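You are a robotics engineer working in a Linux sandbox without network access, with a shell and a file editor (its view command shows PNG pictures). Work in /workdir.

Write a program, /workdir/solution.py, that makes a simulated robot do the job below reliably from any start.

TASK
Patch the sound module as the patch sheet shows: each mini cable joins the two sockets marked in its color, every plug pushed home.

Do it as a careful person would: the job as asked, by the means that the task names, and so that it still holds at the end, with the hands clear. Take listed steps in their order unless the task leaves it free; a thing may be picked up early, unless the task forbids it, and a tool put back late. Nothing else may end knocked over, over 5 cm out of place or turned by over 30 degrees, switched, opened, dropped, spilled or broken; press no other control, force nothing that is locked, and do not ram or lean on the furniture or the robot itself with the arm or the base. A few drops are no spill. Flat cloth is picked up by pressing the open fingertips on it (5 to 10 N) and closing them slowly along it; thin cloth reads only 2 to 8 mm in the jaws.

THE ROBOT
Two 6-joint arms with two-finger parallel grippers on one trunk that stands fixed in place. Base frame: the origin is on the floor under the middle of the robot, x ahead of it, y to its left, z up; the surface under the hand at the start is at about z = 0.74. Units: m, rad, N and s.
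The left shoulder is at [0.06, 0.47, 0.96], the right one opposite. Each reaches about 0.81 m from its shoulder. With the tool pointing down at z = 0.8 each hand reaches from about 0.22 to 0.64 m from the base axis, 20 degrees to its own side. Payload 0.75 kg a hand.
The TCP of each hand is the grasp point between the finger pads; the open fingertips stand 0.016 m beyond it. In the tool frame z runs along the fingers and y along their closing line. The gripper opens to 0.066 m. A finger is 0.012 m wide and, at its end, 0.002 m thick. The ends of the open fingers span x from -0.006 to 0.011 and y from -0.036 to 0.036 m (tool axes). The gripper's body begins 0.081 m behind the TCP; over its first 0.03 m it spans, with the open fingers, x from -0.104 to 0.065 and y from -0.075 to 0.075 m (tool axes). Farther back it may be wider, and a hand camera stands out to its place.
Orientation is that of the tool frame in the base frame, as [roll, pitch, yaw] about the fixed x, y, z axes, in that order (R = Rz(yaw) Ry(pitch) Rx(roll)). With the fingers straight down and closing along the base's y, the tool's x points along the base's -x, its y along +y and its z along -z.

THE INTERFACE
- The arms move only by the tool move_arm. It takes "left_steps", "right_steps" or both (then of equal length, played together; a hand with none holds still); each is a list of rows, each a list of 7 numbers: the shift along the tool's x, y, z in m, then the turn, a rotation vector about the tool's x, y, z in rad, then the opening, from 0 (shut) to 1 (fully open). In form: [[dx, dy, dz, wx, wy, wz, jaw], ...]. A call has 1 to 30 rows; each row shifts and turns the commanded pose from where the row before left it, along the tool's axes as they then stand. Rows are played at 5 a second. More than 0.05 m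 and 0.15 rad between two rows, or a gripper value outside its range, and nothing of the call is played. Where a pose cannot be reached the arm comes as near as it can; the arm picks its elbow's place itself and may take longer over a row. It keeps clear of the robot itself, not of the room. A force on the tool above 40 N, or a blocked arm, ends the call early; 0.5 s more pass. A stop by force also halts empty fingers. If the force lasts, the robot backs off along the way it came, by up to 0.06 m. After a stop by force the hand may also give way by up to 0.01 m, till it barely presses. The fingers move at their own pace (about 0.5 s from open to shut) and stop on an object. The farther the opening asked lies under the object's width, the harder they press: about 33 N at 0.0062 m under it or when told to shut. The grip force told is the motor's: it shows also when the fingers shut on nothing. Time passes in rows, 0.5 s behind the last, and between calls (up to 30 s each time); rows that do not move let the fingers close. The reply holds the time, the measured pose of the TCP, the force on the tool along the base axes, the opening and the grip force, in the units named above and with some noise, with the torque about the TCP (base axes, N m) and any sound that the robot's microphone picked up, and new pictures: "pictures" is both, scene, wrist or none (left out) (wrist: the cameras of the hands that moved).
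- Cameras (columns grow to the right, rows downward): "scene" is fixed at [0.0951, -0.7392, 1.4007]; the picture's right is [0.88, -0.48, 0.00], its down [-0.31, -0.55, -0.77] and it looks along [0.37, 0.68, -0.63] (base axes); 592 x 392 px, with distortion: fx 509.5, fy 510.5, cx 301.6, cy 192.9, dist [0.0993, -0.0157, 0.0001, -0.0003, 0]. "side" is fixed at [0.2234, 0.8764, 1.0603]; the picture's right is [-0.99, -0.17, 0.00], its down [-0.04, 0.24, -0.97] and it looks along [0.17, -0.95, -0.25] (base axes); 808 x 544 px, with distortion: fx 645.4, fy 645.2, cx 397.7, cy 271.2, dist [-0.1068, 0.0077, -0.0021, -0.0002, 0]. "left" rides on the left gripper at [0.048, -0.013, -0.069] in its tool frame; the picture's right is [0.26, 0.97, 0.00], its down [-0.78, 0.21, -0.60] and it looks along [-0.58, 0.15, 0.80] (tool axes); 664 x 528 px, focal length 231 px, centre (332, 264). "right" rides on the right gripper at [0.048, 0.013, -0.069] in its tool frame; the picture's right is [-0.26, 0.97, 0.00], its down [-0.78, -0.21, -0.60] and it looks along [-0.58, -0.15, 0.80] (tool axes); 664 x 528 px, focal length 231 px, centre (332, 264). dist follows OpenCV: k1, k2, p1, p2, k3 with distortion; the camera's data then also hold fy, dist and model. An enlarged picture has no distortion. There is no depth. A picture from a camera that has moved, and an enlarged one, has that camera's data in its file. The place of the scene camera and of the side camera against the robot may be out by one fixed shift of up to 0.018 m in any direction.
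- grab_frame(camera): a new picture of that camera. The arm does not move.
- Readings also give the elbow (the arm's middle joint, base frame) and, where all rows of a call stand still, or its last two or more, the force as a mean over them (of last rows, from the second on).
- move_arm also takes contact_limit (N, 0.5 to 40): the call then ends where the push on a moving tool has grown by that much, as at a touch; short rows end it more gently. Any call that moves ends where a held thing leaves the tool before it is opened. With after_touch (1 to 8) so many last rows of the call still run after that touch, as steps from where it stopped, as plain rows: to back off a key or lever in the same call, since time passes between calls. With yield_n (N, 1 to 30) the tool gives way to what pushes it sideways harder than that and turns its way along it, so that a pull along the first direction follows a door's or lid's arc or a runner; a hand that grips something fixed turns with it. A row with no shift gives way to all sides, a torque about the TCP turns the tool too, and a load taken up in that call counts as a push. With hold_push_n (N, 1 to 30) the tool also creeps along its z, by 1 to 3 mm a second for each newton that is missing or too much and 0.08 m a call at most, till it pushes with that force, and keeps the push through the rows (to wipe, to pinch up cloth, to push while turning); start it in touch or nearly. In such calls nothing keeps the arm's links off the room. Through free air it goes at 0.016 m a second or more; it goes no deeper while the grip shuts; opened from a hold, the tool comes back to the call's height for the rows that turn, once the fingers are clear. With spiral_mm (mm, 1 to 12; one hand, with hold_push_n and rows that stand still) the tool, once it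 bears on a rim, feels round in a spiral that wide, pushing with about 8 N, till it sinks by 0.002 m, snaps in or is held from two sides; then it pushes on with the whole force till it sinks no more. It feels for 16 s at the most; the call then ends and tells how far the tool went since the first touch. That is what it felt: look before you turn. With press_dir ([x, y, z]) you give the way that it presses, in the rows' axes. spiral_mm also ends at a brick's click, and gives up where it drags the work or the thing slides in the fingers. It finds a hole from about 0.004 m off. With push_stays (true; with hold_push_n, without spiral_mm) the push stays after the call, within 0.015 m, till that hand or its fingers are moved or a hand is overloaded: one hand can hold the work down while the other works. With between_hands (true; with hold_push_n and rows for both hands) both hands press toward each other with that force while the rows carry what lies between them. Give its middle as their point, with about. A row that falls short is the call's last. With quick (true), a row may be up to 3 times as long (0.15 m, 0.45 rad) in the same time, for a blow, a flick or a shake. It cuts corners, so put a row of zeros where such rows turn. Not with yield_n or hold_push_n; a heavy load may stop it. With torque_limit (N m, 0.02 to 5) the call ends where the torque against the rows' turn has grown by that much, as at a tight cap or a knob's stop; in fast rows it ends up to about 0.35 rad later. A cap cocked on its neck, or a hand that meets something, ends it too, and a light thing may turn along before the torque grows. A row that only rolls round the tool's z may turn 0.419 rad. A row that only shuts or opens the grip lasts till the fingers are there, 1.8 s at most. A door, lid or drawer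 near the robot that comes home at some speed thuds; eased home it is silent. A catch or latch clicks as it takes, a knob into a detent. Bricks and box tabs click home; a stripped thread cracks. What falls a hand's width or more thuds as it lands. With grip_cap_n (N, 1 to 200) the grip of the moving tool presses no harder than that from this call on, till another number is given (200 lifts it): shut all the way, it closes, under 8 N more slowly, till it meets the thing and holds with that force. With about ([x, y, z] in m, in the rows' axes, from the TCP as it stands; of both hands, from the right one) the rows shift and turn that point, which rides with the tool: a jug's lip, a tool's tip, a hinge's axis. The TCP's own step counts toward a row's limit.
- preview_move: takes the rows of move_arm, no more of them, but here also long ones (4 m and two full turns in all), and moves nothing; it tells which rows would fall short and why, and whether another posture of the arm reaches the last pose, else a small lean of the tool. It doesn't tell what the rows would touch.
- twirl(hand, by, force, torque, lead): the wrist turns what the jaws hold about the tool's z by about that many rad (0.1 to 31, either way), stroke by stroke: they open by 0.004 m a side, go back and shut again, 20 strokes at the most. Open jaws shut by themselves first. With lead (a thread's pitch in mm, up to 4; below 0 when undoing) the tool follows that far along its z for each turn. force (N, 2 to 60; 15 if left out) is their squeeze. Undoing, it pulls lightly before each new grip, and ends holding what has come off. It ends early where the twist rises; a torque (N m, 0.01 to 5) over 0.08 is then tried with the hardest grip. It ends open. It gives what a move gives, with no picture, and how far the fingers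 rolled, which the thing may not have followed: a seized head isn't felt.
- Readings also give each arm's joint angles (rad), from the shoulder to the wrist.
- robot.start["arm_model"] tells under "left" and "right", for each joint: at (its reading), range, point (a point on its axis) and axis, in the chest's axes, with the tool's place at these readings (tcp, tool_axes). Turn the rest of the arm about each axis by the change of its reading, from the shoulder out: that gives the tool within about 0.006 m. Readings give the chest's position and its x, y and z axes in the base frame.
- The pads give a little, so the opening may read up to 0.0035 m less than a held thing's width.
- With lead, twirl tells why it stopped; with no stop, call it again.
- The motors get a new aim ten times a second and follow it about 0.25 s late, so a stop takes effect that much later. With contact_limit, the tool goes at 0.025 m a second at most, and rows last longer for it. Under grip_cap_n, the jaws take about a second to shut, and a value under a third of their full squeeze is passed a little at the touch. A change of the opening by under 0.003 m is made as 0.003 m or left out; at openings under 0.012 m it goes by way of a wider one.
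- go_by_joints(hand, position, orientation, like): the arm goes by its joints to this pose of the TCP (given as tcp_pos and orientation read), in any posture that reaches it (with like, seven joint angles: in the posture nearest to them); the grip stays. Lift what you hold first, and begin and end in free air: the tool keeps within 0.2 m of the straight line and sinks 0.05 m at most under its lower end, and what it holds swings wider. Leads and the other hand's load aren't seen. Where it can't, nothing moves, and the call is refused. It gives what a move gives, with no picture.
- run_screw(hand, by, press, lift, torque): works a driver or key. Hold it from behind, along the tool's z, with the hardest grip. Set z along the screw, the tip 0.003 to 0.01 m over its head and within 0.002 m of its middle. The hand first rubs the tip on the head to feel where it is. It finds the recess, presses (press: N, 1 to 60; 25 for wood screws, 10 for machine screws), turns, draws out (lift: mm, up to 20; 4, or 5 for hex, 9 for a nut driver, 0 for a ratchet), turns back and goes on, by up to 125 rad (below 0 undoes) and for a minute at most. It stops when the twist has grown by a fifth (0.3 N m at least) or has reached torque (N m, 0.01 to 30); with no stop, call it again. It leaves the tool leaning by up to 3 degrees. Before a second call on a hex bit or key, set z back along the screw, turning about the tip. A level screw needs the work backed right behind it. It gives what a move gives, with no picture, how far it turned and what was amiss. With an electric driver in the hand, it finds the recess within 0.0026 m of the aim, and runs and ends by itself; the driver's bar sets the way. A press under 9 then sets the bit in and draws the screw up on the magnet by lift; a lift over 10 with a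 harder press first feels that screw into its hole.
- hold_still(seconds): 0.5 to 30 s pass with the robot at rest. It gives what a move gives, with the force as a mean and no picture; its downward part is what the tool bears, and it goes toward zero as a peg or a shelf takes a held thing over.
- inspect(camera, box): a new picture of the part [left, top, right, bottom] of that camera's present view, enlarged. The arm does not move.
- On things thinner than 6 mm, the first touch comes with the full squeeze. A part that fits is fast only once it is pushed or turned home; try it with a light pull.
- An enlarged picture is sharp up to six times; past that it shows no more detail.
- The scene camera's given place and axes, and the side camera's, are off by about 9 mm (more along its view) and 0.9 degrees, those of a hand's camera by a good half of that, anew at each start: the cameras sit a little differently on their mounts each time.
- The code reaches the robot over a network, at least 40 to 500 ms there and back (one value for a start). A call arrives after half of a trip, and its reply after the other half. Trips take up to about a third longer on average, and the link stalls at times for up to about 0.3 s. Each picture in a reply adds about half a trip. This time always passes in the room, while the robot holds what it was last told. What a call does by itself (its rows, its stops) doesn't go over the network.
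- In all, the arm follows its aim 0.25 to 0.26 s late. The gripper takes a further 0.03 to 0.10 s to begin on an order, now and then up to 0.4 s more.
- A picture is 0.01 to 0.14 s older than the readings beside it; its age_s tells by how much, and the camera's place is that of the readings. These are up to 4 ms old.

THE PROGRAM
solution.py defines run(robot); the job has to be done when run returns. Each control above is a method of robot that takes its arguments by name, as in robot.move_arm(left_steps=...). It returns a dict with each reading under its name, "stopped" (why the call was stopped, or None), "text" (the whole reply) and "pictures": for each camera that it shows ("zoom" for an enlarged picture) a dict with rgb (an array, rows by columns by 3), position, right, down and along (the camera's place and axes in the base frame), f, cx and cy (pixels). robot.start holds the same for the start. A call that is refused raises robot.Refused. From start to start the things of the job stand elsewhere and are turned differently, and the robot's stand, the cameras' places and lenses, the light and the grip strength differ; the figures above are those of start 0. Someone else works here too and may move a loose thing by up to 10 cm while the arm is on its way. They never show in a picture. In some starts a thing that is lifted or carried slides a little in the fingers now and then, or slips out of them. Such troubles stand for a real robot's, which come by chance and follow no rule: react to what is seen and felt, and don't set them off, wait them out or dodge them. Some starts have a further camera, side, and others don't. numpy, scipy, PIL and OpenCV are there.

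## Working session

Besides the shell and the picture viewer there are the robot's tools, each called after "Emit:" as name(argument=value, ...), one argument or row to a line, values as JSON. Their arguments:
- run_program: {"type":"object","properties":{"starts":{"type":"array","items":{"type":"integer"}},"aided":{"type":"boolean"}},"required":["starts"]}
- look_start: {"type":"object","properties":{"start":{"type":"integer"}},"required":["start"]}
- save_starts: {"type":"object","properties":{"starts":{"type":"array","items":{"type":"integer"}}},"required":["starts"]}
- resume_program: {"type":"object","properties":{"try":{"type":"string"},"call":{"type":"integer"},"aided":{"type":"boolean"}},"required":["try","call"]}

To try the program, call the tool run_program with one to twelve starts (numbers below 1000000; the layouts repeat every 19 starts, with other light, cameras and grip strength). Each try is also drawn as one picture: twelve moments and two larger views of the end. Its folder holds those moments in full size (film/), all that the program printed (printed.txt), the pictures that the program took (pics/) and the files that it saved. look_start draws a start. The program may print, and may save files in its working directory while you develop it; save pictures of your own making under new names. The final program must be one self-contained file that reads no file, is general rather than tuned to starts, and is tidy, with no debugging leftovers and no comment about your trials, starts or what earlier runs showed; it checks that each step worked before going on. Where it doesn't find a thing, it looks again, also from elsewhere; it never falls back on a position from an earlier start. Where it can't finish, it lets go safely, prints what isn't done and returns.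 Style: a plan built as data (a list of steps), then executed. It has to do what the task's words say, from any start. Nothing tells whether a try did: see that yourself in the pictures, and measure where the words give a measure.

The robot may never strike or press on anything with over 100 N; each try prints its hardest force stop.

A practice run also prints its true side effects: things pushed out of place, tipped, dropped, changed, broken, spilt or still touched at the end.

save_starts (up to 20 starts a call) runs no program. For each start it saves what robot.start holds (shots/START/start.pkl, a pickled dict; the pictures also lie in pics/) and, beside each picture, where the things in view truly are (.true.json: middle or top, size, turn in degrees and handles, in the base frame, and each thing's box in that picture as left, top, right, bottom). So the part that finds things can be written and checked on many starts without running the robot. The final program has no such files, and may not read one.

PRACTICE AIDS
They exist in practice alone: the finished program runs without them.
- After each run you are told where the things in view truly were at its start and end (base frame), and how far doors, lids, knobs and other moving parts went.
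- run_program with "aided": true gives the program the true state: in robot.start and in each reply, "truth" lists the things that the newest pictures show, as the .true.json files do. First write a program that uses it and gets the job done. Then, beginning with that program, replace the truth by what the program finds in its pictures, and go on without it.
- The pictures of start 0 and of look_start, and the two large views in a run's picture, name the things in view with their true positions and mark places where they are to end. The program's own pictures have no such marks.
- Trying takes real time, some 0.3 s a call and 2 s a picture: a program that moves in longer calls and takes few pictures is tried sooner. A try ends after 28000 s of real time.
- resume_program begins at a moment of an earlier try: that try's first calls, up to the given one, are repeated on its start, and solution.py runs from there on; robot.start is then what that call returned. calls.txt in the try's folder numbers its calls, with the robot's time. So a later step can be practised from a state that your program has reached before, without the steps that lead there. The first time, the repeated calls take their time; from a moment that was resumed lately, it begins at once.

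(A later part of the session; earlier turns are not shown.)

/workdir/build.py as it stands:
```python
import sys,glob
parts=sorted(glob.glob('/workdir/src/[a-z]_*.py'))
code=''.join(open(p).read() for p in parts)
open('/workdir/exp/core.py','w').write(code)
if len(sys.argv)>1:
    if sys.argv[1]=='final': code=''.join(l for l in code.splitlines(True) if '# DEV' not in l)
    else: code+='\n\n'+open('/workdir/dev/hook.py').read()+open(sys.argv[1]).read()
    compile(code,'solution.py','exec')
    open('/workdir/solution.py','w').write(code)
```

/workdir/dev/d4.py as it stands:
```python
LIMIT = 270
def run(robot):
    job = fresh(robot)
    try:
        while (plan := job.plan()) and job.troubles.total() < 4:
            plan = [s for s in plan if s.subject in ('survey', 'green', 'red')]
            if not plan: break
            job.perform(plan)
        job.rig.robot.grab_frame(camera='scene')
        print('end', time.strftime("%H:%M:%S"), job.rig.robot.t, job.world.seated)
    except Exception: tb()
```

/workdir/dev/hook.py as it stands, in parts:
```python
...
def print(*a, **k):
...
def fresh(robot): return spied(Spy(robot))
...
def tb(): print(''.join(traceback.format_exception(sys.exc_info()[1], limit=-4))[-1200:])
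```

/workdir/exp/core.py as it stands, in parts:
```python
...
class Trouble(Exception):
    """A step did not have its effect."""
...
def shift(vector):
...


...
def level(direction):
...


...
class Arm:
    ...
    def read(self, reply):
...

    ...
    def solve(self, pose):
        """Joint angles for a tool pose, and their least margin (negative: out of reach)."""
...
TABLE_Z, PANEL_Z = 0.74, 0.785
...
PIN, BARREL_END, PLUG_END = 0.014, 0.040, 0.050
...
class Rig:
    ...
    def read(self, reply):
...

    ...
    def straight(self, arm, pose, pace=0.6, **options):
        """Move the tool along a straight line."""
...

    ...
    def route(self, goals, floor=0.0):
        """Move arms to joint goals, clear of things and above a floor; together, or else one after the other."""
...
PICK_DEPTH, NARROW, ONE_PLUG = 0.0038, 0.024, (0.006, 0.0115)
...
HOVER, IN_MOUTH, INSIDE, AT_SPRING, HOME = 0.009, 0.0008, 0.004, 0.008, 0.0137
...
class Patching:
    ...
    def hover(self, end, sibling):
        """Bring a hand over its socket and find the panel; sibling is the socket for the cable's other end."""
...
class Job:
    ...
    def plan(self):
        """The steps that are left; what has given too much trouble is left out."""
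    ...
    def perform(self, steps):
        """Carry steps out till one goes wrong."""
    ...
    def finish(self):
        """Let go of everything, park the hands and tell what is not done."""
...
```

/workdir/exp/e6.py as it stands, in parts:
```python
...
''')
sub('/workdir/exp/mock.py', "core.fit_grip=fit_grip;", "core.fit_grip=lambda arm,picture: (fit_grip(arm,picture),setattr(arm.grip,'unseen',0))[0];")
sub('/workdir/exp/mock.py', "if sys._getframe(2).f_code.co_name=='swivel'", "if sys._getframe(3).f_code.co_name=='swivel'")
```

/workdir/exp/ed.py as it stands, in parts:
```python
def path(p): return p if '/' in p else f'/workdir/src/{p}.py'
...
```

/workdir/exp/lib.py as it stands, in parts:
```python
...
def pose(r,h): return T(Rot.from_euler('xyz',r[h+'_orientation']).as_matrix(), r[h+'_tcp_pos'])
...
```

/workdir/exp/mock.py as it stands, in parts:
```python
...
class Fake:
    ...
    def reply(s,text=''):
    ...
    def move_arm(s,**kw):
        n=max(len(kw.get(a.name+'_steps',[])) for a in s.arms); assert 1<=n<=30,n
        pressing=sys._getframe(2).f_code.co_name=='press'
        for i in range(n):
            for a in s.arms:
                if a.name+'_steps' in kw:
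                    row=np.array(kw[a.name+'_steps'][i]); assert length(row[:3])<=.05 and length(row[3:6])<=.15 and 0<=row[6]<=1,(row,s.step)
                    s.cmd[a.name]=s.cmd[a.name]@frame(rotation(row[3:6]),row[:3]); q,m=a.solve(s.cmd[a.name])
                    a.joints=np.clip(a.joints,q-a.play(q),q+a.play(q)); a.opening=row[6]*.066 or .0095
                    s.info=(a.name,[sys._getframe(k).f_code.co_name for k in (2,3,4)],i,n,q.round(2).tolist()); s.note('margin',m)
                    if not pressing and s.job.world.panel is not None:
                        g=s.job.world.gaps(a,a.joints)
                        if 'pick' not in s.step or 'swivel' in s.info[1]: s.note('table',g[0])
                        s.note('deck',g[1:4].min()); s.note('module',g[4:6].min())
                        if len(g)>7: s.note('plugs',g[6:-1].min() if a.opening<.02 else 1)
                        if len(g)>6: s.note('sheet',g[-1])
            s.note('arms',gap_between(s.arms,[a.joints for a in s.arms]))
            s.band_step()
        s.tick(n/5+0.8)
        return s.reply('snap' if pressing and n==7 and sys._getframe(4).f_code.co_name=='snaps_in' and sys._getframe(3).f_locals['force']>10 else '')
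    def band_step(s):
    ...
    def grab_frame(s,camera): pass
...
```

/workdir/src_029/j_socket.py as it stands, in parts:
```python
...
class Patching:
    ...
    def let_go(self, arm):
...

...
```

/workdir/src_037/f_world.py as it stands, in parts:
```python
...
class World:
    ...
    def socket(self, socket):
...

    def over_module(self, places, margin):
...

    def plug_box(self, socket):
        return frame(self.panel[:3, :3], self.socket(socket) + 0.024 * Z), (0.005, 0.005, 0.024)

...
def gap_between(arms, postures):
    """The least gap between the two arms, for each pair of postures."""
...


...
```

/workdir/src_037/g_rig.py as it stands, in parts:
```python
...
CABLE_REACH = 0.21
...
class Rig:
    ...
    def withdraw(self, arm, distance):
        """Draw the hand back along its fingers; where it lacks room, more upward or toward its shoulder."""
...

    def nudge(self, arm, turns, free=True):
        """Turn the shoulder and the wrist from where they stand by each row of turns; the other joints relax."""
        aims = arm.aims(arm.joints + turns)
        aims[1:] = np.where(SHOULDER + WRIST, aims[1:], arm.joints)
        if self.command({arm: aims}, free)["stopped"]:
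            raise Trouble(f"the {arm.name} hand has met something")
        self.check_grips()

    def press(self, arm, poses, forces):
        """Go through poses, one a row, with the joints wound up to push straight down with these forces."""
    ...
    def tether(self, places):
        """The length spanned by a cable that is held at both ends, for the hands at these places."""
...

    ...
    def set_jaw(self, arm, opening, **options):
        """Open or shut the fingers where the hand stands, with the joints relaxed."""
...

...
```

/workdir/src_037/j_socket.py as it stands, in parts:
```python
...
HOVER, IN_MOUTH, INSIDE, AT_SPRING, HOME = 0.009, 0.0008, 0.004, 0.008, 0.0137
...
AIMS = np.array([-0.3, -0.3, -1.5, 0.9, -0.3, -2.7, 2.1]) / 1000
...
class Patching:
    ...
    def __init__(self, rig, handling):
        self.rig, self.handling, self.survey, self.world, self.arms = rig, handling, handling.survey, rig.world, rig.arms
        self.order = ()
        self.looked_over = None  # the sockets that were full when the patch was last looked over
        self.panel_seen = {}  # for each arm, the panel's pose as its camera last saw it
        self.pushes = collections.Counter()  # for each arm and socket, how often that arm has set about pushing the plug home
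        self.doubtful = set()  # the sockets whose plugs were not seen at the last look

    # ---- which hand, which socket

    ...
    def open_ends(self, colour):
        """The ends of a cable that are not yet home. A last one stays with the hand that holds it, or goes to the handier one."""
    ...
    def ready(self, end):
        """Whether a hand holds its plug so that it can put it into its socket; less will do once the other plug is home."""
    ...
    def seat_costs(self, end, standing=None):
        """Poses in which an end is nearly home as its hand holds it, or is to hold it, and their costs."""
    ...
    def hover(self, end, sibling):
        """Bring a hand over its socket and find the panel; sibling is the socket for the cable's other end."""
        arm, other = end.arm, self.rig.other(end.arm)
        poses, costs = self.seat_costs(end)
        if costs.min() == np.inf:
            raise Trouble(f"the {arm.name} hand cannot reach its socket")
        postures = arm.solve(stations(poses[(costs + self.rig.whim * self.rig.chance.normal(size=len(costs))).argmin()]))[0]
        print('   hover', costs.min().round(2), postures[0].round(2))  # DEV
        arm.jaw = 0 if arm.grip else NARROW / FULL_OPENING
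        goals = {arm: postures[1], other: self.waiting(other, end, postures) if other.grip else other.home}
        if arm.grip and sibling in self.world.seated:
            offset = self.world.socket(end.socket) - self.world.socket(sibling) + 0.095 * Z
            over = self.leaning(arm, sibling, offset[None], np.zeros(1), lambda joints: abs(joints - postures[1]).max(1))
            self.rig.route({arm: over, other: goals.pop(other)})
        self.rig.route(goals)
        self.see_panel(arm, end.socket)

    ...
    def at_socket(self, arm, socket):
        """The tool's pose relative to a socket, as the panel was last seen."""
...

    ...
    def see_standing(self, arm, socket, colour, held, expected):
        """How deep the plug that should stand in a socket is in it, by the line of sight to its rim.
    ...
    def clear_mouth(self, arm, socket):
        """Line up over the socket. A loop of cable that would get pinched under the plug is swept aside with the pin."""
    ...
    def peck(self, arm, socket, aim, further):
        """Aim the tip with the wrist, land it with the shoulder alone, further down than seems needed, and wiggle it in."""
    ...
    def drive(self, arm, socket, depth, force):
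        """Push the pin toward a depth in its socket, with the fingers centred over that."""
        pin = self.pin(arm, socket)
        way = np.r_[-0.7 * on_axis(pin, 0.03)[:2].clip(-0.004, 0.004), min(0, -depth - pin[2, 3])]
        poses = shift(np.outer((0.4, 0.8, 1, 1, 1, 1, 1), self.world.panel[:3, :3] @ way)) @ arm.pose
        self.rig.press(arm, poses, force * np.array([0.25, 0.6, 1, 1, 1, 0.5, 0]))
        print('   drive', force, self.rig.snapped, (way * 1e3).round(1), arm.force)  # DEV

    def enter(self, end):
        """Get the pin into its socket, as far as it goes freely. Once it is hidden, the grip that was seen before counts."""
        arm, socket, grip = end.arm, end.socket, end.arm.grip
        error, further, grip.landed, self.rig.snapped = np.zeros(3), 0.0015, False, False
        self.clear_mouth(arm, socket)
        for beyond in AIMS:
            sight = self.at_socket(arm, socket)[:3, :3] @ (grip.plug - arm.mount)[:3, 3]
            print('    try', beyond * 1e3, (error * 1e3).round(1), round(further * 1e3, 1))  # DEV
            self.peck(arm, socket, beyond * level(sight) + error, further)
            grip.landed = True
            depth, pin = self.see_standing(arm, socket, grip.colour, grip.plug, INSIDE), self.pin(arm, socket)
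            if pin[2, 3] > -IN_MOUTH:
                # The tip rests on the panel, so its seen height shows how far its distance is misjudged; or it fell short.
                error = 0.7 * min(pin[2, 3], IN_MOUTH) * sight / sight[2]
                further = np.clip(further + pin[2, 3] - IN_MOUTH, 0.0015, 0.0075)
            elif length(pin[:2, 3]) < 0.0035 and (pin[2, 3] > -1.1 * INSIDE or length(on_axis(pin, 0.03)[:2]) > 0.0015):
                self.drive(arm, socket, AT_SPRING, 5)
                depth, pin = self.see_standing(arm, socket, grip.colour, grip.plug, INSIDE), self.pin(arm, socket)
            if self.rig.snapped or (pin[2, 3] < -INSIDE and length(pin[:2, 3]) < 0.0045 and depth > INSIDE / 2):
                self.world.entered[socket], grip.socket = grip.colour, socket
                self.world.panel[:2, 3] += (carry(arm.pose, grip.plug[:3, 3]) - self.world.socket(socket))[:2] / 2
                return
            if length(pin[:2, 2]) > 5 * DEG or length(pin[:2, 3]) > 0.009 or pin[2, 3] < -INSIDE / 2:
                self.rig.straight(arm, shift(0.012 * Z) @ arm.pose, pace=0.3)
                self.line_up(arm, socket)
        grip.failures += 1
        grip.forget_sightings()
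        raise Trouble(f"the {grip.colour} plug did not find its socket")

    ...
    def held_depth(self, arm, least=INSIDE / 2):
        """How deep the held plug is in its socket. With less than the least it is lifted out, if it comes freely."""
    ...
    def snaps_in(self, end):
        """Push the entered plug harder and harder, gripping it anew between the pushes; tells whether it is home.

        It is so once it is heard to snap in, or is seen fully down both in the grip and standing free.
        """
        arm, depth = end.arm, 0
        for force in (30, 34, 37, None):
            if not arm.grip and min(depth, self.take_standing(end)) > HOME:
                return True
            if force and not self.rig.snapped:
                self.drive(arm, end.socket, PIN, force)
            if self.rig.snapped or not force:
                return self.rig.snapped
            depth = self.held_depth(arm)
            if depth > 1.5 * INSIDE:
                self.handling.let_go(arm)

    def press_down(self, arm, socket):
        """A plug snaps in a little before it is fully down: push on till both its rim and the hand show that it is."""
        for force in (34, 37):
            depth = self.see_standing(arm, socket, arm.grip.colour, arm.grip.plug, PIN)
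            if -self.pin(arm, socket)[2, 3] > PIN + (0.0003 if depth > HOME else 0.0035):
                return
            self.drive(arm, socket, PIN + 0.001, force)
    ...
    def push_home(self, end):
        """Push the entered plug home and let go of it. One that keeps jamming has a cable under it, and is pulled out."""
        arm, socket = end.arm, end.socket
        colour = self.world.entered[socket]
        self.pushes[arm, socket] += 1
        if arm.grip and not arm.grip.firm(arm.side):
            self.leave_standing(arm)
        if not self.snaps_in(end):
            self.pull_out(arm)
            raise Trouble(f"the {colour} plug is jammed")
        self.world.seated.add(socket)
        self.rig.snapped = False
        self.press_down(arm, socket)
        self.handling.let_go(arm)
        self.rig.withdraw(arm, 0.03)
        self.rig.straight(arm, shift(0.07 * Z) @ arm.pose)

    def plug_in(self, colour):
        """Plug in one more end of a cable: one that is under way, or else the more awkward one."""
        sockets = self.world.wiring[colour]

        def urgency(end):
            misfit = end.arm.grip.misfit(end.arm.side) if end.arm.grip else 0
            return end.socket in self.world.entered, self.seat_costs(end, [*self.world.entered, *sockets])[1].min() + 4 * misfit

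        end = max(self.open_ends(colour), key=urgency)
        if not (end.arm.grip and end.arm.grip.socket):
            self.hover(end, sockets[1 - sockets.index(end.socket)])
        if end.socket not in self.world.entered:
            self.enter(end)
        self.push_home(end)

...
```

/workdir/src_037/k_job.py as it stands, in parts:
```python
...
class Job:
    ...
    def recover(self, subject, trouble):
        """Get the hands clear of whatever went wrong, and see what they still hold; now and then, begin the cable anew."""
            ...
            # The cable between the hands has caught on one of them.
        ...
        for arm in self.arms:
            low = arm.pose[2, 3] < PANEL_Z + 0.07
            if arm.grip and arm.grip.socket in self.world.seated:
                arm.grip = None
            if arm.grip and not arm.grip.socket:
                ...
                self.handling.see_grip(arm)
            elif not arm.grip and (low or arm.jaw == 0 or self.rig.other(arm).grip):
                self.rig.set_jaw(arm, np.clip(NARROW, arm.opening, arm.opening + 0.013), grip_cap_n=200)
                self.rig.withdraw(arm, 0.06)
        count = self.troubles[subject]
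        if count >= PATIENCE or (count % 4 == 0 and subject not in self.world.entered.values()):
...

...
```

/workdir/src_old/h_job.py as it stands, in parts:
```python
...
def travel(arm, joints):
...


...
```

```bash
cd /workdir; python3 - <<'E'
import re,glob
for f in sorted(glob.glob('runs/03[3-7]_start*/out.txt')):
    L=open(f).read().split('\n'); cur=None; out=[]
    for l in L:
        if l.startswith('['):
            if cur and len(out)>=3: print(f.split('/')[1],cur); print(*out,sep='\n')
            cur=l[l.index(']')+2:] if ' enter ' in l else None; out=[]; tr=None
        elif cur and l.strip().startswith('try'): tr=re.sub(' +',' ',l); first=True
        elif cur and l.strip().startswith('aim'): aim=re.sub(' +',' ',l); aim=aim[:aim.index(']')+1]
        elif cur and l.strip().startswith('standing') and tr and first:
            first=False; s=re.sub(' +',' ',l); out.append(tr+aim+s[:s.rindex('[')])
E
```

```text
033_start50 enter ('left', (0, 4), 48)
 try -0.3 [0. 0. 0.] 1.5 aim [-0.3 -0.7] standing 1.03 [ 0.9 -1.2 0.1] [-2.7 -1.4] rim -0.7 held [ 2.8 -1.9 -0.5] 
 try -0.3 [ 0.8 -0.4 -0.4] 1.5 aim [-1.2 0.1] standing 1.0 [ 0.5 -1. -0.2] [-0.6 -1.4] rim 0.0 held [ 3.4 -2.9 -2.1] 
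 try -1.5 [ 0.8 -0.4 -0.4] 1.5 aim [0. 0.5] standing 1.09 [-0.5 0.3 -4.6] [ 0.2 -0.8] rim 4.7 held [-0.6 0.8 -4.6] 
033_start50 enter ('right', (2, 4), 48)
 try -0.3 [0. 0. 0.] 1.5 aim [-0.1 -0.1] standing 0.99 [2. 2.3 0.1] [ 1.7 -1. ] rim -0.2 held [ 0.9 1.9 -0.4] 
 try -0.3 [ 0.9 0.1 -0.3] 1.5 aim [ 0.3 -0. ] standing 0.95 [0.3 2.6 0.5] [ 1.9 -1.1] rim -0.4 held [ 2. 2.3 -0.4] 
 try -1.5 [ 1. 0.1 -0.3] 1.5 aim [ 0.4 -0.5] standing 1.05 [ 1.6 0.8 -0.8] [ 1.7 -0.9] rim 0.7 held [ 0.4 0.7 -0.6] 
 try 0.9 [ 1.4 0.2 -0.4] 1.5 aim [ 0.4 -0. ] standing 1.01 [3.6 1.2 0.1] [ 2.3 -1.4] rim -0.5 held [2.8 1. 0.2] 
 try -0.3 [-0.3 -0. 0.1] 1.5 aim [0.3 0. ] standing 1.06 [ 1.6 0.9 -0.8] [ 2.1 -0.7] rim 0.7 held [ 0.1 0.5 -1.1] 
 try -2.7 [-0.3 -0. 0.1] 1.5 aim [0. 0.7] standing 1.08 [-2.6 -0.3 -0.7] [-4.5 -0.7] rim 0.7 held [-2. -0.3 -1.1] 
033_start56 enter ('left', (0, 4), 48)
 try -0.3 [0. 0. 0.] 1.5 aim [1.9 0.8] standing 0.81 [ 1. -2.1 0.3] [ 1.1 -0.1] rim -0.4 held [-1.1 -2.3 -1.1] 
 try -0.3 [0. 0. 0.] 1.5 aim [-0.4 0.1] standing 0.83 [-1.1 -0.7 -2.4] [-0.4 1.2] rim 2.6 held [ 1.5 -1.4 -0.8] 
 try -1.5 [ 1.1 -0.2 -0.5] 1.5 aim [-0.3 -0.2] standing 0.83 [-0.4 -0.8 -0.1] [-2.9 0.7] rim -0.3 held [ 0.7 -1. -0.6] 
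 try 0.9 [ 0.9 -0.2 -0.4] 1.5 aim [0.6 0.3] standing 0.84 [-1.3 -0.3 -2.7] [0.2 1. ] rim 3.1 held [ 2.6 -1.1 -0.7] 
 try -0.3 [ 1. -0.2 -0.5] 1.5 aim [ 0.3 -0.4] standing 0.8 [-0. -0.7 -3. ] [2.2 0.6] rim 3.4 held [ 3.3 -1.4 -0.4] 
 try -2.7 [ 0.7 -0.1 -0.3] 1.5 aim [-0.2 -0.1] standing 0.92 [ 0.1 0.7 -0.6] [0.8 0.6] rim 0.7 held [-1.2 0.8 -0.4] 
 try 2.1 [ 0.6 -0.1 -0.3] 1.5 aim [-0. 0.2] standing 0.83 [ 0.8 0.1 -0.8] [-0.2 1.2] rim 0.5 held [ 3.4 -0.5 -0.6] 
033_start58 enter ('left', (0, 4), 48)
 try -0.3 [0. 0. 0.] 1.5 aim [0.9 0.6] standing 0.61 [-4. -5.9 -4.2] [-0.5 -3.2] rim 4.4 held [-6. -3.3 -0. ] 
 try -0.3 [ 0. -0. -0.] 1.5 aim [2.8 0.4] standing 0.75 [ 1.6 -5.4 -3. ] [ 3.6 -7.6] rim 3.2 held [-2.5 -1.9 1.3] 
 try -1.5 [-1.2 0.9 0.6] 2.0 aim [-0.5 0.5] standing 0.83 [-0.2 -1.7 -4.4] [-0.7 -5.5] rim 4.6 held [-2.3 0.8 0.1] 
 try 0.9 [-0.2 0.1 0.1] 1.5 aim [-0.4 0.4] standing 0.88 [ 0.8 -1.4 -3. ] [-2. -3.1] rim 2.6 held [ 3.4 -1.1 0. ] 
 try -0.3 [-0. 0. 0.] 1.5 aim [-0.6 -0.4] standing 0.89 [ 1.4 -2. -3.3] [-1.9 -2.2] rim 2.6 held [ 2.7 -1.2 0. ] 
 try -2.7 [-0. 0. 0.] 1.5 aim [0.4 0.7] standing 0.86 [ 0.2 -0.6 -3. ] [ 0. -0.8] rim 2.9 held [ 0.2 0.2 -3.2] 
033_start60 enter ('left', (0, 4), 48)
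 try -0.3 [0. 0. 0.] 1.5 aim [0.1 0.8] standing 1.06 [ 1.2 -0.2 -1.2] [-1.3 0.5] rim 0.5 held [ 1.7 -0.2 -1. ] 
 try -0.3 [0. 0. 0.] 1.5 aim [-0.5 1.1] standing 0.85 [-0.5 -4.7 -0.2] [-4.4 -1.7] rim -0.2 held [ 1.7 -3.8 -0.2] 
 try -1.5 [ 0.2 0. -0.1] 1.5 aim [0.3 0.3] standing 1.05 [-3.4 -3. 0. ] [-7.3 -2.4] rim 0.2 held [-0.4 -2. -0.2] 
 try 0.9 [ 0.3 0. -0.1] 1.5 aim [ 0.4 -0.3] standing 1.08 [ 0.1 -0.2 -1.5] [-4. -1.8] rim 0.7 held [ 2.5 0.5 -1.6] 
034_start63 enter ('left', (1, 1), 48)
 try -0.3 [0. 0. 0.] 1.5 aim [ 0.6 -0.6] standing 1.03 [-1.7 -0.9 -0.5] [-1.7 2.5] rim 0.9 held [-0.8 -1.4 -0.7] 
 try -0.3 [ 0.8 -0. -0.5] 1.5 aim [-0.1 0.1] standing 0.97 [ 0.4 -2.6 0.7] [-0.2 1.6] rim -1.0 held [ 1.8 -2.8 0. ] 
 try -1.5 [-0. 0. 0.] 1.5 aim [-0.1 0.3] standing 1.0 [-1.9 -0.3 -0.7] [-2.3 2.6] rim 1.1 held [-1.4 -0.7 -0.8] 
 try 0.9 [-0. 0. 0.] 1.5 aim [ 0.2 -0.3] standing 1.0 [-2.2 -0.8 -0.5] [-3.6 2.8] rim 0.8 held [-0.5 -1.2 -1.3] 
 try -0.3 [-0. 0. 0.] 1.5 aim [-0.3 0.7] standing 0.98 [-2.8 -1.5 -0.4] [-4.2 3.3] rim 0.7 held [-0. -2.3 -1.5] 
 try -2.7 [-0. 0. 0.] 1.5 aim [ 0.4 -0.1] standing 0.98 [-2.6 -0.2 -1.9] [-3.5 3.9] rim 2.3 held [-2.8 -0.1 -3.2] 
 try 2.1 [-0. 0. 0.] 1.5 aim [-0.5 -0.6] standing 1.0 [ 4.1 -0.6 0. ] [5.8 0.6] rim 0.4 held [ 3.3 -0.6 -0.2] 
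034_start63 enter ('right', (1, 3), 48)
 try -0.3 [0. 0. 0.] 1.5 aim [-0.3 0.4] standing 0.92 [0.9 1.2 1.4] [-1.5 -2.3] rim -2.2 held [1.4 1.7 1.6] 
 try -0.3 [-0.8 0. 0.6] 2.3 aim [0.2 0.1] standing 0.98 [-0.2 -0. -0.7] [-0.6 -2.8] rim 0.7 held [-1.4 -0. -0.1] 
 try -1.5 [ 0.1 0. -0. ] 1.5 aim [-0.1 -0.5] standing 0.96 [ 0.2 0.1 -1. ] [ 0.6 -3. ] rim 1.0 held [-1.5 0.2 -0.2] 
 try 0.9 [ 0.2 0. -0.1] 1.5 aim [0.4 0.7] standing 0.95 [0.7 0.4 1. ] [ 0.8 -3.3] rim -1.1 held [0.3 0.4 1.2] 
 try -0.3 [-0.9 -0. 0.6] 1.9 aim [0.7 0.2] standing 0.95 [-0. 0.7 -0.6] [ 1.9 -3. ] rim 1.0 held [-1.7 0.6 0.1] 
 try -2.7 [-0.1 -0. 0. ] 1.5 aim [-0.6 0.4] standing 0.94 [ 0.1 0.2 -1.5] [ 0.4 -4.4] rim 1.5 held [-1.1 0.8 -0.7] 
 try 2.1 [ 0.9 0. -0.5] 1.5 aim [0.2 0.1] standing 0.82 [ 3.9 -0.4 1.6] [ 3.3 -6.2] rim -2.6 held [5.5 0.5 0.6] 
034_start63 enter ('left', (0, 1), 48)
 try -0.3 [0. 0. 0.] 1.5 aim [-0.7 -0.1] standing 0.91 [ 0.1 0. -1.4] [-2.6 1.2] rim 1.0 held [ 1.1 -0.2 -1.2] 
 try -0.3 [0. 0. 0.] 1.5 aim [ 0.6 -0.1] standing 0.94 [-1.4 -1.2 -0.3] [-3. 1.1] rim 0.1 held [-0.2 -1.2 -0.3] 
 try -1.5 [ 0.7 -0.1 -0.2] 1.5 aim [-0. 0.1] standing 0.94 [-0.6 0.3 -3.1] [-3. 1.5] rim 2.7 held [ 1. 0. -3.2] 
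034_start63 enter ('right', (1, 5), 48)
 try -0.3 [0. 0. 0.] 1.5 aim [0.5 0.2] standing 0.95 [-0.6 -0.8 0.7] [-1.4 -0.2] rim -0.6 held [0.5 1.4 0.2] 
 try -0.3 [-0.2 -0.3 0.1] 1.5 aim [ 0.2 -0.4] standing 0.96 [-1.7 1.7 1. ] [-2.2 -1.3] rim -1.5 held [-0.7 3.4 0.3] 
 try -1.5 [-0.3 -0.4 0.2] 1.5 aim [-0.3 -0.1] standing 0.99 [-0.7 -1.9 -1.6] [-1.9 -3.4] rim 1.5 held [ 0.2 -0.1 -2.5] 
034_start65 enter ('left', (0, 4), 48)
 try -0.3 [0. 0. 0.] 1.5 aim [0.6 0.3] standing 0.83 [-2.6 -3.5 1. ] [ 0.5 -1.6] rim -0.8 held [-2.6 -3. 1.2] 
 try -0.3 [-0.7 0.7 0.6] 1.9 aim [2.2 1.2] standing 0.67 [-5.1 -4.9 0.6] [-1.1 -1.9] rim -0.0 held [-5. -4.2 1.1] 
 try -1.5 [-0.8 0.7 0.6] 2.2 aim [3.8 0.8] standing 0.52 [-2.8 -5.3 -2.2] [ 3.3 -4.1] rim 3.0 held [-8.1 -1.4 -0.1] 
 try 0.9 [ 0.1 -0.1 -0.1] 1.5 aim [0.4 0.4] standing 0.91 [-2.3 -3.2 -0.6] [-0.8 -1.6] rim 0.8 held [-1.1 -3.3 0.1] 
 try -0.3 [-0.1 0.1 0.1] 1.5 aim [ 0.7 -0. ] standing 0.9 [-0.5 -0.3 -3.2] [ 0.9 -1.4] rim 3.6 held [ 0.1 0.2 -3.6] 
034_start68 enter ('right', (1, 5), 48)
 try -0.3 [0. 0. 0.] 1.5 aim [ 0.3 -0.3] standing 0.87 [-0.2 1.8 -0.2] [-2.5 2.7] rim 0.1 held [-0.2 1.3 -0.3] 
 try -0.3 [ 0.1 0.6 -0.2] 1.5 aim [-0.5 -0.5] standing 0.84 [ 0.4 0.1 -0.6] [-4.3 -1.1] rim 0.2 held [ 0.7 1.1 -0.6] 
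 try -1.5 [ 0.3 1.1 -0.4] 1.5 aim [ 0.3 -0.3] standing 0.82 [ 0.7 0.1 -2.7] [-3.3 1. ] rim 2.7 held [ 0.5 -0.2 -2.9] 
034_start69 enter ('left', (1, 1), 48)
 try -0.3 [0. 0. 0.] 1.5 aim [-0.1 0.6] standing 1.1 [ 0.4 -0. -0.7] [-1.1 1.3] rim 0.3 held [ 1.6 -0.8 -0.6] 
 try -0.3 [ 0.7 -0.2 -0.4] 1.5 aim [-0.4 0.4] standing 1.01 [ 0.3 -0.2 0.9] [-1.5 2.3] rim -1.4 held [ 3.6 -1.7 0.3] 
 try -1.5 [-0.4 0.1 0.2] 1.5 aim [-1.1 1.1] standing 1.01 [-1.5 -0. -0.4] [-4.1 3.6] rim 0.1 held [-0.2 -0.7 -1.3] 
034_start69 enter ('right', (2, 4), 48)
 try -0.3 [0. 0. 0.] 1.5 aim [ 0. -0.] standing 0.92 [ 0.9 0.1 -0.4] [-0.8 0.3] rim 0.4 held [ 1.2 0.6 -0.4] 
 try -0.3 [ 0.2 0.7 -0.2] 1.5 aim [ 0.7 -1. ] standing 0.69 [ 1.2 -0.5 -0.5] [ 0.2 -0.5] rim 0.5 held [2.5 4.7 1.9] 
 try -1.5 [-0.5 -1.7 0.6] 2.6 aim [-0.2 0.4] standing 0.92 [ 2.3 -2.5 0.2] [ 1.1 -3.3] rim -0.2 held [ 2.3 -2.6 0.1] 
 try 0.9 [-0.1 -0.3 0.1] 2.0 aim [-0.6 0.3] standing 0.92 [2.5 0.5 0.5] [ 1.7 -0.2] rim -0.7 held [ 3.1 1.9 -0.2] 
 try -0.3 [ 0.1 0.3 -0.1] 1.5 aim [-0.3 -0.3] standing 0.88 [-0.4 0.2 0.5] [ 2.4 -1.3] rim -0.6 held [ 0. 1.1 -0.3] 
 try -2.7 [ 0.2 0.5 -0.2] 1.5 aim [-0. -0.] standing 0.94 [ 0.6 -0.6 -0.3] [ 1.3 -2.9] rim 0.0 held [ 0.6 -0.8 -0.4] 
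 try 2.1 [ 0.2 0.7 -0.3] 1.5 aim [0.1 0. ] standing 0.86 [0.5 0.4 1. ] [ 1.3 -2.9] rim -1.4 held [ 1.7 4.2 -0.2] 
037_start72 enter ('left', (0, 1), 48)
 try -0.3 [0. 0. 0.] 1.5 aim [-0.5 0.6] standing 1.04 [ 0.9 -0.8 -0.7] [-1.3 0. ] rim 0.6 held [ 1.1 -0.8 -0.6] 
 try -0.3 [ 0.7 0.8 -0.4] 1.5 aim [-0.4 -0.4] standing 1.05 [2. 1.2 0.2] [-0.1 1.6] rim -0.5 held [1.8 0.9 0.3] 
 try -1.5 [-0.5 -0.5 0.2] 1.5 aim [0.1 0. ] standing 1.06 [-0.8 0. -5.4] [-2.7 -0.9] rim 5.1 held [-0.3 0.3 -5.3] 
037_start82 enter ('left', (0, 3), 48)
 try -0.3 [0. 0. 0.] 1.5 aim [ 0.6 -0.2] standing 1.09 [-0.2 -1.4 -0.6] [-0.9 0. ] rim 0.4 held [ 0.6 -1.7 -0.7] 
 try -0.3 [ 0.9 -0.1 -0.5] 1.5 aim [-0.2 0.3] standing 1.06 [-0.1 -2.3 0.4] [-2.2 -0.5] rim -0.9 held [ 0.8 -2.3 0.1] 
 try -1.5 [-0.1 0. 0.1] 1.5 aim [0.2 0.7] standing 1.07 [-2. -1.6 -0.4] [-4.3 -0.9] rim 0.4 held [-1.5 -1.6 -0.5] 
 try 0.9 [ 0.7 -0.1 -0.4] 1.5 aim [0.5 0.6] standing 1.08 [ 0.5 -1.8 0.5] [-2.9 -1.7] rim -1.2 held [ 1.5 -1.9 0. ] 
 try -0.3 [-0. 0. 0.] 1.5 aim [-0.2 0. ] standing 1.04 [ 0.3 -1.5 3.3] [-1.9 -1.3] rim -3.8 held [ 1.1 -1.7 2.9] 
 try -2.7 [-1. 0.1 0.6] 3.6 aim [ 0.3 -0.3] standing 1.14 [-5.2 -1.3 -0.5] [-7.9 -1. ] rim 1.2 held [-4.1 -1.4 -0.5] 
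 try 2.1 [ 0.7 -0.1 -0.4] 2.3 aim [0.9 0.7] standing 1.0 [ 0.3 -2.3 0.6] [-2.5 -0.5] rim -1.2 held [ 2.9 -3. -0.6] 
```

```bash
cd /workdir; cat exp/ed.py; python3 - <<'E'
import sys; sys.path.insert(0,'/workdir/exp')
from ed import *
import os; os.chdir('/workdir')
def sub(f,a,b):
    s=open(f).read(); assert s.count(a)==1,(f,a,s.count(a)); open(f,'w').write(s.replace(a,b))
# 1. lift out
sub('src/f_world.py','''    def plug_box(self, socket):
''','''    def among_cables(self, place):
        """Whether a place is within the loops of cable that stand over the module."""
        return bool(self.seated) and place[2] < PANEL_Z + 0.19 and self.over_module(place, 0.08)

    def plug_box(self, socket):
''')
sub('src/g_rig.py','''    def nudge(self, arm, turns, free=True):
''','''    def lift_out(self, arm):
        """Raise a hand out of the patched cables by soft steps; toward their plugs, so that a hooked loop goes slack."""
        other = self.other(arm)
        for _ in range(9):
            place = arm.pose[:3, 3]
            if not self.world.among_cables(place):
                return
            step = 0.02 * Z + 0.008 * level(np.mean([self.world.socket(socket) for socket in self.world.seated], 0) - place)
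            poses = shift(np.outer((0.5, 1, 1), step)) @ arm.pose
            joints, margin = arm.solve(poses[-1])
            span = self.tether([(place + step if hand is arm else hand.pose[:3, 3])[None] for hand in self.arms])
            if margin < 0 or span > CABLE_REACH + 0.04 or gap_between((arm, other), (joints, other.joints)) < 0.02:
                return
            self.press(arm, poses, np.zeros(3))
            print('   lift_out', arm.name, arm.pose[:3, 3].round(3), arm.force)  # DEV

    def nudge(self, arm, turns, free=True):
''')
sub('src/k_job.py','''            low = arm.pose[2, 3] < PANEL_Z + 0.07
''','''            low = arm.pose[2, 3] < PANEL_Z + 0.07
            hooked = isinstance(trouble, HeldUp) and self.world.among_cables(arm.pose[:3, 3])
''')
sub('src/k_job.py','''            elif not arm.grip and (low or arm.jaw == 0 or self.rig.other(arm).grip):
                self.rig.set_jaw(arm, np.clip(NARROW, arm.opening, arm.opening + 0.013), grip_cap_n=200)
                self.rig.withdraw(arm, 0.06)
''','''            elif not arm.grip and (low or hooked or arm.jaw == 0 or self.rig.other(arm).grip):
                self.rig.set_jaw(arm, np.clip(NARROW, arm.opening, arm.opening + 0.013), grip_cap_n=200)
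                self.rig.withdraw(arm, 0.06)
            if hooked and not (arm.grip and arm.grip.socket):
                self.rig.lift_out(arm)
''')
# 2. hand-over
sub('src/j_socket.py','''        self.doubtful = set()  # the sockets whose plugs were not seen at the last look
''','''        self.doubtful = set()  # the sockets whose plugs were not seen at the last look
        self.put_off = set()  # the sockets whose plugs are left standing till either hand is free to push them
''')
sub('src/j_socket.py','''        if arm.grip and sibling in self.world.seated:
''','''        if arm.grip and sibling in self.world.entered:
''')
sub('src/j_socket.py','''        """Push the pin toward a depth in its socket, with the fingers centred over that."""
''','''        """Push the pin toward a depth in its socket, with the fingers centred over that; tells whether the arm ran out of travel."""
''')
sub('src/j_socket.py','''        self.rig.press(arm, poses, force * np.array([0.25, 0.6, 1, 1, 1, 0.5, 0]))
        print('   drive', force, self.rig.snapped, (way * 1e3).round(1), arm.force)  # DEV
''','''        r = self.rig.press(arm, poses, force * np.array([0.25, 0.6, 1, 1, 1, 0.5, 0])); print('   drive', force, self.rig.snapped, (way * 1e3).round(1), arm.force); return r["short"]  # DEV
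        return self.rig.press(arm, poses, force * np.array([0.25, 0.6, 1, 1, 1, 0.5, 0]))["short"]
''')
sub('src/j_socket.py','''            if force and not self.rig.snapped:
                self.drive(arm, end.socket, PIN, force)
            if self.rig.snapped or not force:
                return self.rig.snapped
            depth = self.held_depth(arm)
            if depth > 1.5 * INSIDE:
                self.handling.let_go(arm)
''','''            if self.rig.snapped or not force:
                return self.rig.snapped
            cramped = self.drive(arm, end.socket, PIN, force)
            if self.rig.snapped:
                return True
            depth = self.held_depth(arm)
            if depth > 1.5 * INSIDE:
                self.handling.let_go(arm)
                if cramped and force > 30 and self.pushes[arm, end.socket] % 2:
                    self.put_off.add(end.socket)
                    raise Trouble(f"the {arm.name} arm lacks the travel for a hard push")
''')
sub('src/j_socket.py','''        self.pushes[arm, socket] += 1
''','''        self.pushes[arm, socket] += 1
        self.put_off.discard(socket)
''')
sub('src/j_socket.py','''        sockets = self.world.wiring[colour]

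        def urgency(end):
            misfit = end.arm.grip.misfit(end.arm.side) if end.arm.grip else 0
            return end.socket in self.world.entered, self.seat_costs(end, [*self.world.entered, *sockets])[1].min() + 4 * misfit

        end = max(self.open_ends(colour), key=urgency)
''','''        sockets, ends = self.world.wiring[colour], self.open_ends(colour)

        def urgency(end):
            rank = -1 if end.socket in self.put_off and any(map(self.ready, ends)) else end.socket in self.world.entered
            misfit = end.arm.grip.misfit(end.arm.side) if end.arm.grip else 0
            return rank, self.seat_costs(end, [*self.world.entered, *sockets])[1].min() + 4 * misfit

        end = max(ends, key=urgency)
''')
# 3. landing bias
sub('src/j_socket.py','''        self.clear_mouth(arm, socket)
        for beyond in AIMS:
            sight = self.at_socket(arm, socket)[:3, :3] @ (grip.plug - arm.mount)[:3, 3]
            print('    try', beyond * 1e3, (error * 1e3).round(1), round(further * 1e3, 1))  # DEV
            self.peck(arm, socket, beyond * level(sight) + error, further)
            grip.landed = True
            depth, pin = self.see_standing(arm, socket, grip.colour, grip.plug, INSIDE), self.pin(arm, socket)
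''','''        drifts = [0]  # how far the tip has landed to the side of its aims
        self.clear_mouth(arm, socket)
        for beyond in AIMS:
            sight = self.at_socket(arm, socket)[:3, :3] @ (grip.plug - arm.mount)[:3, 3]
            side, drift = np.cross(Z, level(sight)), np.mean(drifts)
            print('    try', beyond * 1e3, (error * 1e3).round(1), round(further * 1e3, 1), round(drift * 1e3, 1))  # DEV
            self.peck(arm, socket, beyond * level(sight) + error - drift * side, further)
            grip.landed = True
            depth, pin = self.see_standing(arm, socket, grip.colour, grip.plug, INSIDE), self.pin(arm, socket)
            drifts.append(np.clip(pin[:3, 3] @ side + drift, -0.002, 0.002))
''')
E
python3 build.py; diff -r src_037 src | head -150
```

```text
def path(p): return p if '/' in p else f'/workdir/src/{p}.py'
def sub(p,a,b,n=1):
    p=path(p); s=open(p).read(); assert s.count(a)>=1,(p,a); open(p,'w').write(s.replace(a,b) if n==0 else s.replace(a,b,n))
def between(p,a,b,new):
    p=path(p); s=open(p).read(); i=s.index(a); j=s.index(b,i) if b else len(s); open(p,'w').write(s[:i]+new+s[j:])
diff -r src_037/f_world.py src/f_world.py
34a35,38
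>     def among_cables(self, place):
>         """Whether a place is within the loops of cable that stand over the module."""
>         return bool(self.seated) and place[2] < PANEL_Z + 0.19 and self.over_module(place, 0.08)
> 
diff -r src_037/g_rig.py src/g_rig.py
111a112,127
>     def lift_out(self, arm):
>         """Raise a hand out of the patched cables by soft steps; toward their plugs, so that a hooked loop goes slack."""
>         other = self.other(arm)
>         for _ in range(9):
>             place = arm.pose[:3, 3]
>             if not self.world.among_cables(place):
>                 return
>             step = 0.02 * Z + 0.008 * level(np.mean([self.world.socket(socket) for socket in self.world.seated], 0) - place)
>             poses = shift(np.outer((0.5, 1, 1), step)) @ arm.pose
>             joints, margin = arm.solve(poses[-1])
>             span = self.tether([(place + step if hand is arm else hand.pose[:3, 3])[None] for hand in self.arms])
>             if margin < 0 or span > CABLE_REACH + 0.04 or gap_between((arm, other), (joints, other.joints)) < 0.02:
>                 return
>             self.press(arm, poses, np.zeros(3))
>             print('   lift_out', arm.name, arm.pose[:3, 3].round(3), arm.force)  # DEV
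> 
diff -r src_037/j_socket.py src/j_socket.py
40a41
>         self.put_off = set()  # the sockets whose plugs are left standing till either hand is free to push them
156c157
<         if arm.grip and sibling in self.world.seated:
---
>         if arm.grip and sibling in self.world.entered:
299c300
<         """Push the pin toward a depth in its socket, with the fingers centred over that."""
---
>         """Push the pin toward a depth in its socket, with the fingers centred over that; tells whether the arm ran out of travel."""
303,304c304,305
<         self.rig.press(arm, poses, force * np.array([0.25, 0.6, 1, 1, 1, 0.5, 0]))
<         print('   drive', force, self.rig.snapped, (way * 1e3).round(1), arm.force)  # DEV
---
>         r = self.rig.press(arm, poses, force * np.array([0.25, 0.6, 1, 1, 1, 0.5, 0])); print('   drive', force, self.rig.snapped, (way * 1e3).round(1), arm.force); return r["short"]  # DEV
>         return self.rig.press(arm, poses, force * np.array([0.25, 0.6, 1, 1, 1, 0.5, 0]))["short"]
309a311
>         drifts = [0]  # how far the tip has landed to the side of its aims
313,314c315,317
<             print('    try', beyond * 1e3, (error * 1e3).round(1), round(further * 1e3, 1))  # DEV
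<             self.peck(arm, socket, beyond * level(sight) + error, further)
---
>             side, drift = np.cross(Z, level(sight)), np.mean(drifts)
>             print('    try', beyond * 1e3, (error * 1e3).round(1), round(further * 1e3, 1), round(drift * 1e3, 1))  # DEV
>             self.peck(arm, socket, beyond * level(sight) + error - drift * side, further)
316a320
>             drifts.append(np.clip(pin[:3, 3] @ side + drift, -0.002, 0.002))
401,402d404
<             if force and not self.rig.snapped:
<                 self.drive(arm, end.socket, PIN, force)
404a407,409
>             cramped = self.drive(arm, end.socket, PIN, force)
>             if self.rig.snapped:
>                 return True
407a413,415
>                 if cramped and force > 30 and self.pushes[arm, end.socket] % 2:
>                     self.put_off.add(end.socket)
>                     raise Trouble(f"the {arm.name} arm lacks the travel for a hard push")
422a431
>         self.put_off.discard(socket)
437c446
<         sockets = self.world.wiring[colour]
---
>         sockets, ends = self.world.wiring[colour], self.open_ends(colour)
439a449
>             rank = -1 if end.socket in self.put_off and any(map(self.ready, ends)) else end.socket in self.world.entered
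441c451
<             return end.socket in self.world.entered, self.seat_costs(end, [*self.world.entered, *sockets])[1].min() + 4 * misfit
---
>             return rank, self.seat_costs(end, [*self.world.entered, *sockets])[1].min() + 4 * misfit
443c453
<         end = max(self.open_ends(colour), key=urgency)
---
>         end = max(ends, key=urgency)
diff -r src_037/k_job.py src/k_job.py
54a55
>             hooked = isinstance(trouble, HeldUp) and self.world.among_cables(arm.pose[:3, 3])
62c63
<             elif not arm.grip and (low or arm.jaw == 0 or self.rig.other(arm).grip):
---
>             elif not arm.grip and (low or hooked or arm.jaw == 0 or self.rig.other(arm).grip):
64a66,67
>             if hooked and not (arm.grip and arm.grip.socket):
>                 self.rig.lift_out(arm)
```

```bash
cd /workdir; python3 - <<'E'
def sub(f,a,b):
    s=open(f).read(); assert s.count(a)==1,(f,a,s.count(a)); open(f,'w').write(s.replace(a,b))
sub('src/j_socket.py','''            rank = -1 if end.socket in self.put_off and any(map(self.ready, ends)) else end.socket in self.world.entered
''','''            rivals = [other for other in ends if other is not end and (other.socket in self.world.entered or self.ready(other))]
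            rank = -1 if rivals and end.socket in self.put_off else end.socket in self.world.entered
''')
sub('exp/mock.py','''        return s.reply('snap' if pressing''','''        if '-s' in sys.argv and pressing and n==7 and sys._getframe(4).f_code.co_name=='snaps_in':
            e=sys._getframe(4).f_locals['end']
            if e.socket in ((1,2),(2,5),(1,0)) and s.__dict__.setdefault('weak',{}).setdefault(e.socket,e.arm.name)==e.arm.name and s.job.patching.pushes[e.arm,e.socket]<4:
                print('      weak',e.arm.name,e.socket,round(e.cost,1),round(s.job.patching.end(s.job.rig.other(e.arm),e.socket).cost,1)) if sys._getframe(3).f_locals['force']==30 else 0
                return s.reply('out of reach row 7')
        return s.reply('snap' if pressing''')
E
python3 build.py; cd exp; time python3 mock.py 5 7 -s 2>&1 | cut -c1-300
```

```text
      weak right (1, 2) 4.7 1.2
    ! green: the right arm lacks the travel for a hard push
      weak left (1, 0) 1.6 inf
    ! yellow: the left arm lacks the travel for a hard push
      weak left (1, 0) 1.6 inf
    ! yellow: the yellow plug is jammed
      weak left (1, 0) 1.6 inf
    ! yellow: the left arm lacks the travel for a hard push
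      weak right (2, 5) 1.9 9.7
    ! blue: the right arm lacks the travel for a hard push
      weak right (2, 5) 1.9 12.5
    ! blue: the blue plug is jammed
      weak right (2, 5) 1.9 12.5
    ! blue: the right arm lacks the travel for a hard push
5 seated 12 t 972 cpu 22 {'green': 1, 'yellow': 3, 'blue': 3} gyrpbo
     {'table': (-0.007, 'swivel.pick yellow', ('left', ['play', 'straight', 'swivel'], 0, 2, [-0.03, 1.04, 1.15, -0.03, 1.85, -0.03])), 'plugs': (-0.006, 'take_standing red r(2, 4)48', ('right', ['set_jaw', 'shut', 'take_standing'], 0, 1, [0.87, 1.0, 0.98, -0.73, 0.47, 0.96]))}
      weak right (1, 2) 4.8 1.2
    ! green: the right arm lacks the travel for a hard push
      weak left (1, 0) 1.7 inf
    ! yellow: the left arm lacks the travel for a hard push
      weak left (1, 0) 1.7 inf
    ! yellow: the yellow plug is jammed
      weak left (1, 0) 1.7 inf
    ! yellow: the left arm lacks the travel for a hard push
      weak right (2, 5) 1.9 9.5
    ! blue: the right arm lacks the travel for a hard push
      weak right (2, 5) 1.9 14.9
    ! blue: the blue plug is jammed
      weak right (2, 5) 1.9 14.9
    ! blue: the right arm lacks the travel for a hard push
7 seated 12 t 949 cpu 21 {'green': 1, 'yellow': 3, 'blue': 3} gyrpbo
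     {'table': (-0.006, 'swivel.pick orange', ('right', ['play', 'straight', 'swivel'], 0, 2, [0.05, 0.89, 1.46, 0.25, 1.65, 0.22])), 'plugs': (-0.006, 'take_standing blue r(2, 5)48', ('right', ['set_jaw', 'shut', 'take_standing'], 0, 1, [0.8, 0.89, 1.22, -0.95, 0.41, 1.22]))}
{'find_module': 2, 'read_sheet': 2, 'find_cables': 4, 'pick_up': 71, 'swivel.pick': 63, 'lift': 70, 'take_hanging': 89, 'spread': 35, 'take_ends': 5, 'hover': 91, 'enter': 102, 'push_home': 263, 'take_standing': 110, 'plug_in': 38, 'look_over': 3, 'finish': 1}
real	0m44.872s
user	0m44.143s
sys	0m0.299s
```

```bash
cd /workdir; python3 - <<'E'
def sub(f,a,b):
    s=open(f).read(); assert s.count(a)==1,(f,a,s.count(a)); open(f,'w').write(s.replace(a,b))
print([n%19 for n in (3003,3022,3010,3014,4014,4016)])
open('dev/d4.py','w').write('''def run(robot):
    number = int(os.getcwd().rsplit('start', 1)[1])
    job = fresh(robot)
    P, rig = job.patching, job.rig
    try:
        while not P.order and (plan := job.plan()):
            job.perform(plan)
        if number < 4000:
            P.order = ('yellow', 'blue'); hover = P.hover; done = []
            def my_hover(end, sibling):
                if end.arm.grip and end.arm.grip.colour == 'blue' and sibling in job.world.seated and not done:
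                    done.append(1); arm = end.arm
                    rig.route({rig.other(arm): rig.other(arm).home})
                    place = job.world.socket((2, 2)) * 0.5 + job.world.socket((2, 3)) * 0.5 + (0.01, 0, 0.075)
                    print('   TEST from', arm.name, arm.pose[:3, 3].round(3), 'to', place.round(3))
                    rig.straight(arm, shift((place - arm.pose[:3, 3]) * (1, 1, 0) + 0.03 * Z) @ arm.pose)
                    rig.straight(arm, shift(place - arm.pose[:3, 3]) @ arm.pose)
                    rig.robot.grab_frame(camera='scene')
                    goal = job.world.socket((0, 3)) + (-0.04, -0.02, 0.075)
                    try: rig.straight(arm, shift(goal - arm.pose[:3, 3]) @ arm.pose)
                    finally: rig.robot.grab_frame(camera='scene'); print('   TEST at', arm.pose[:3, 3].round(3), arm.force)
                return hover(end, sibling)
            P.hover = my_hover
        else:
            P.order = ('green',); drive = P.drive
            def my_drive(arm, socket, depth, force):
                weak = arm.name == 'right' and force > 10
                return drive(arm, socket, AT_SPRING if weak else depth, 3 if weak else force) or weak
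            P.drive = my_drive
        while (plan := job.plan()) and job.troubles.total() < 6:
            job.perform(plan)
        job.finish()
    except Exception: tb()
''')
E
python3 build.py dev/d4.py; cp -r src src_038
```

```text
[1, 1, 8, 12, 5, 7]
```

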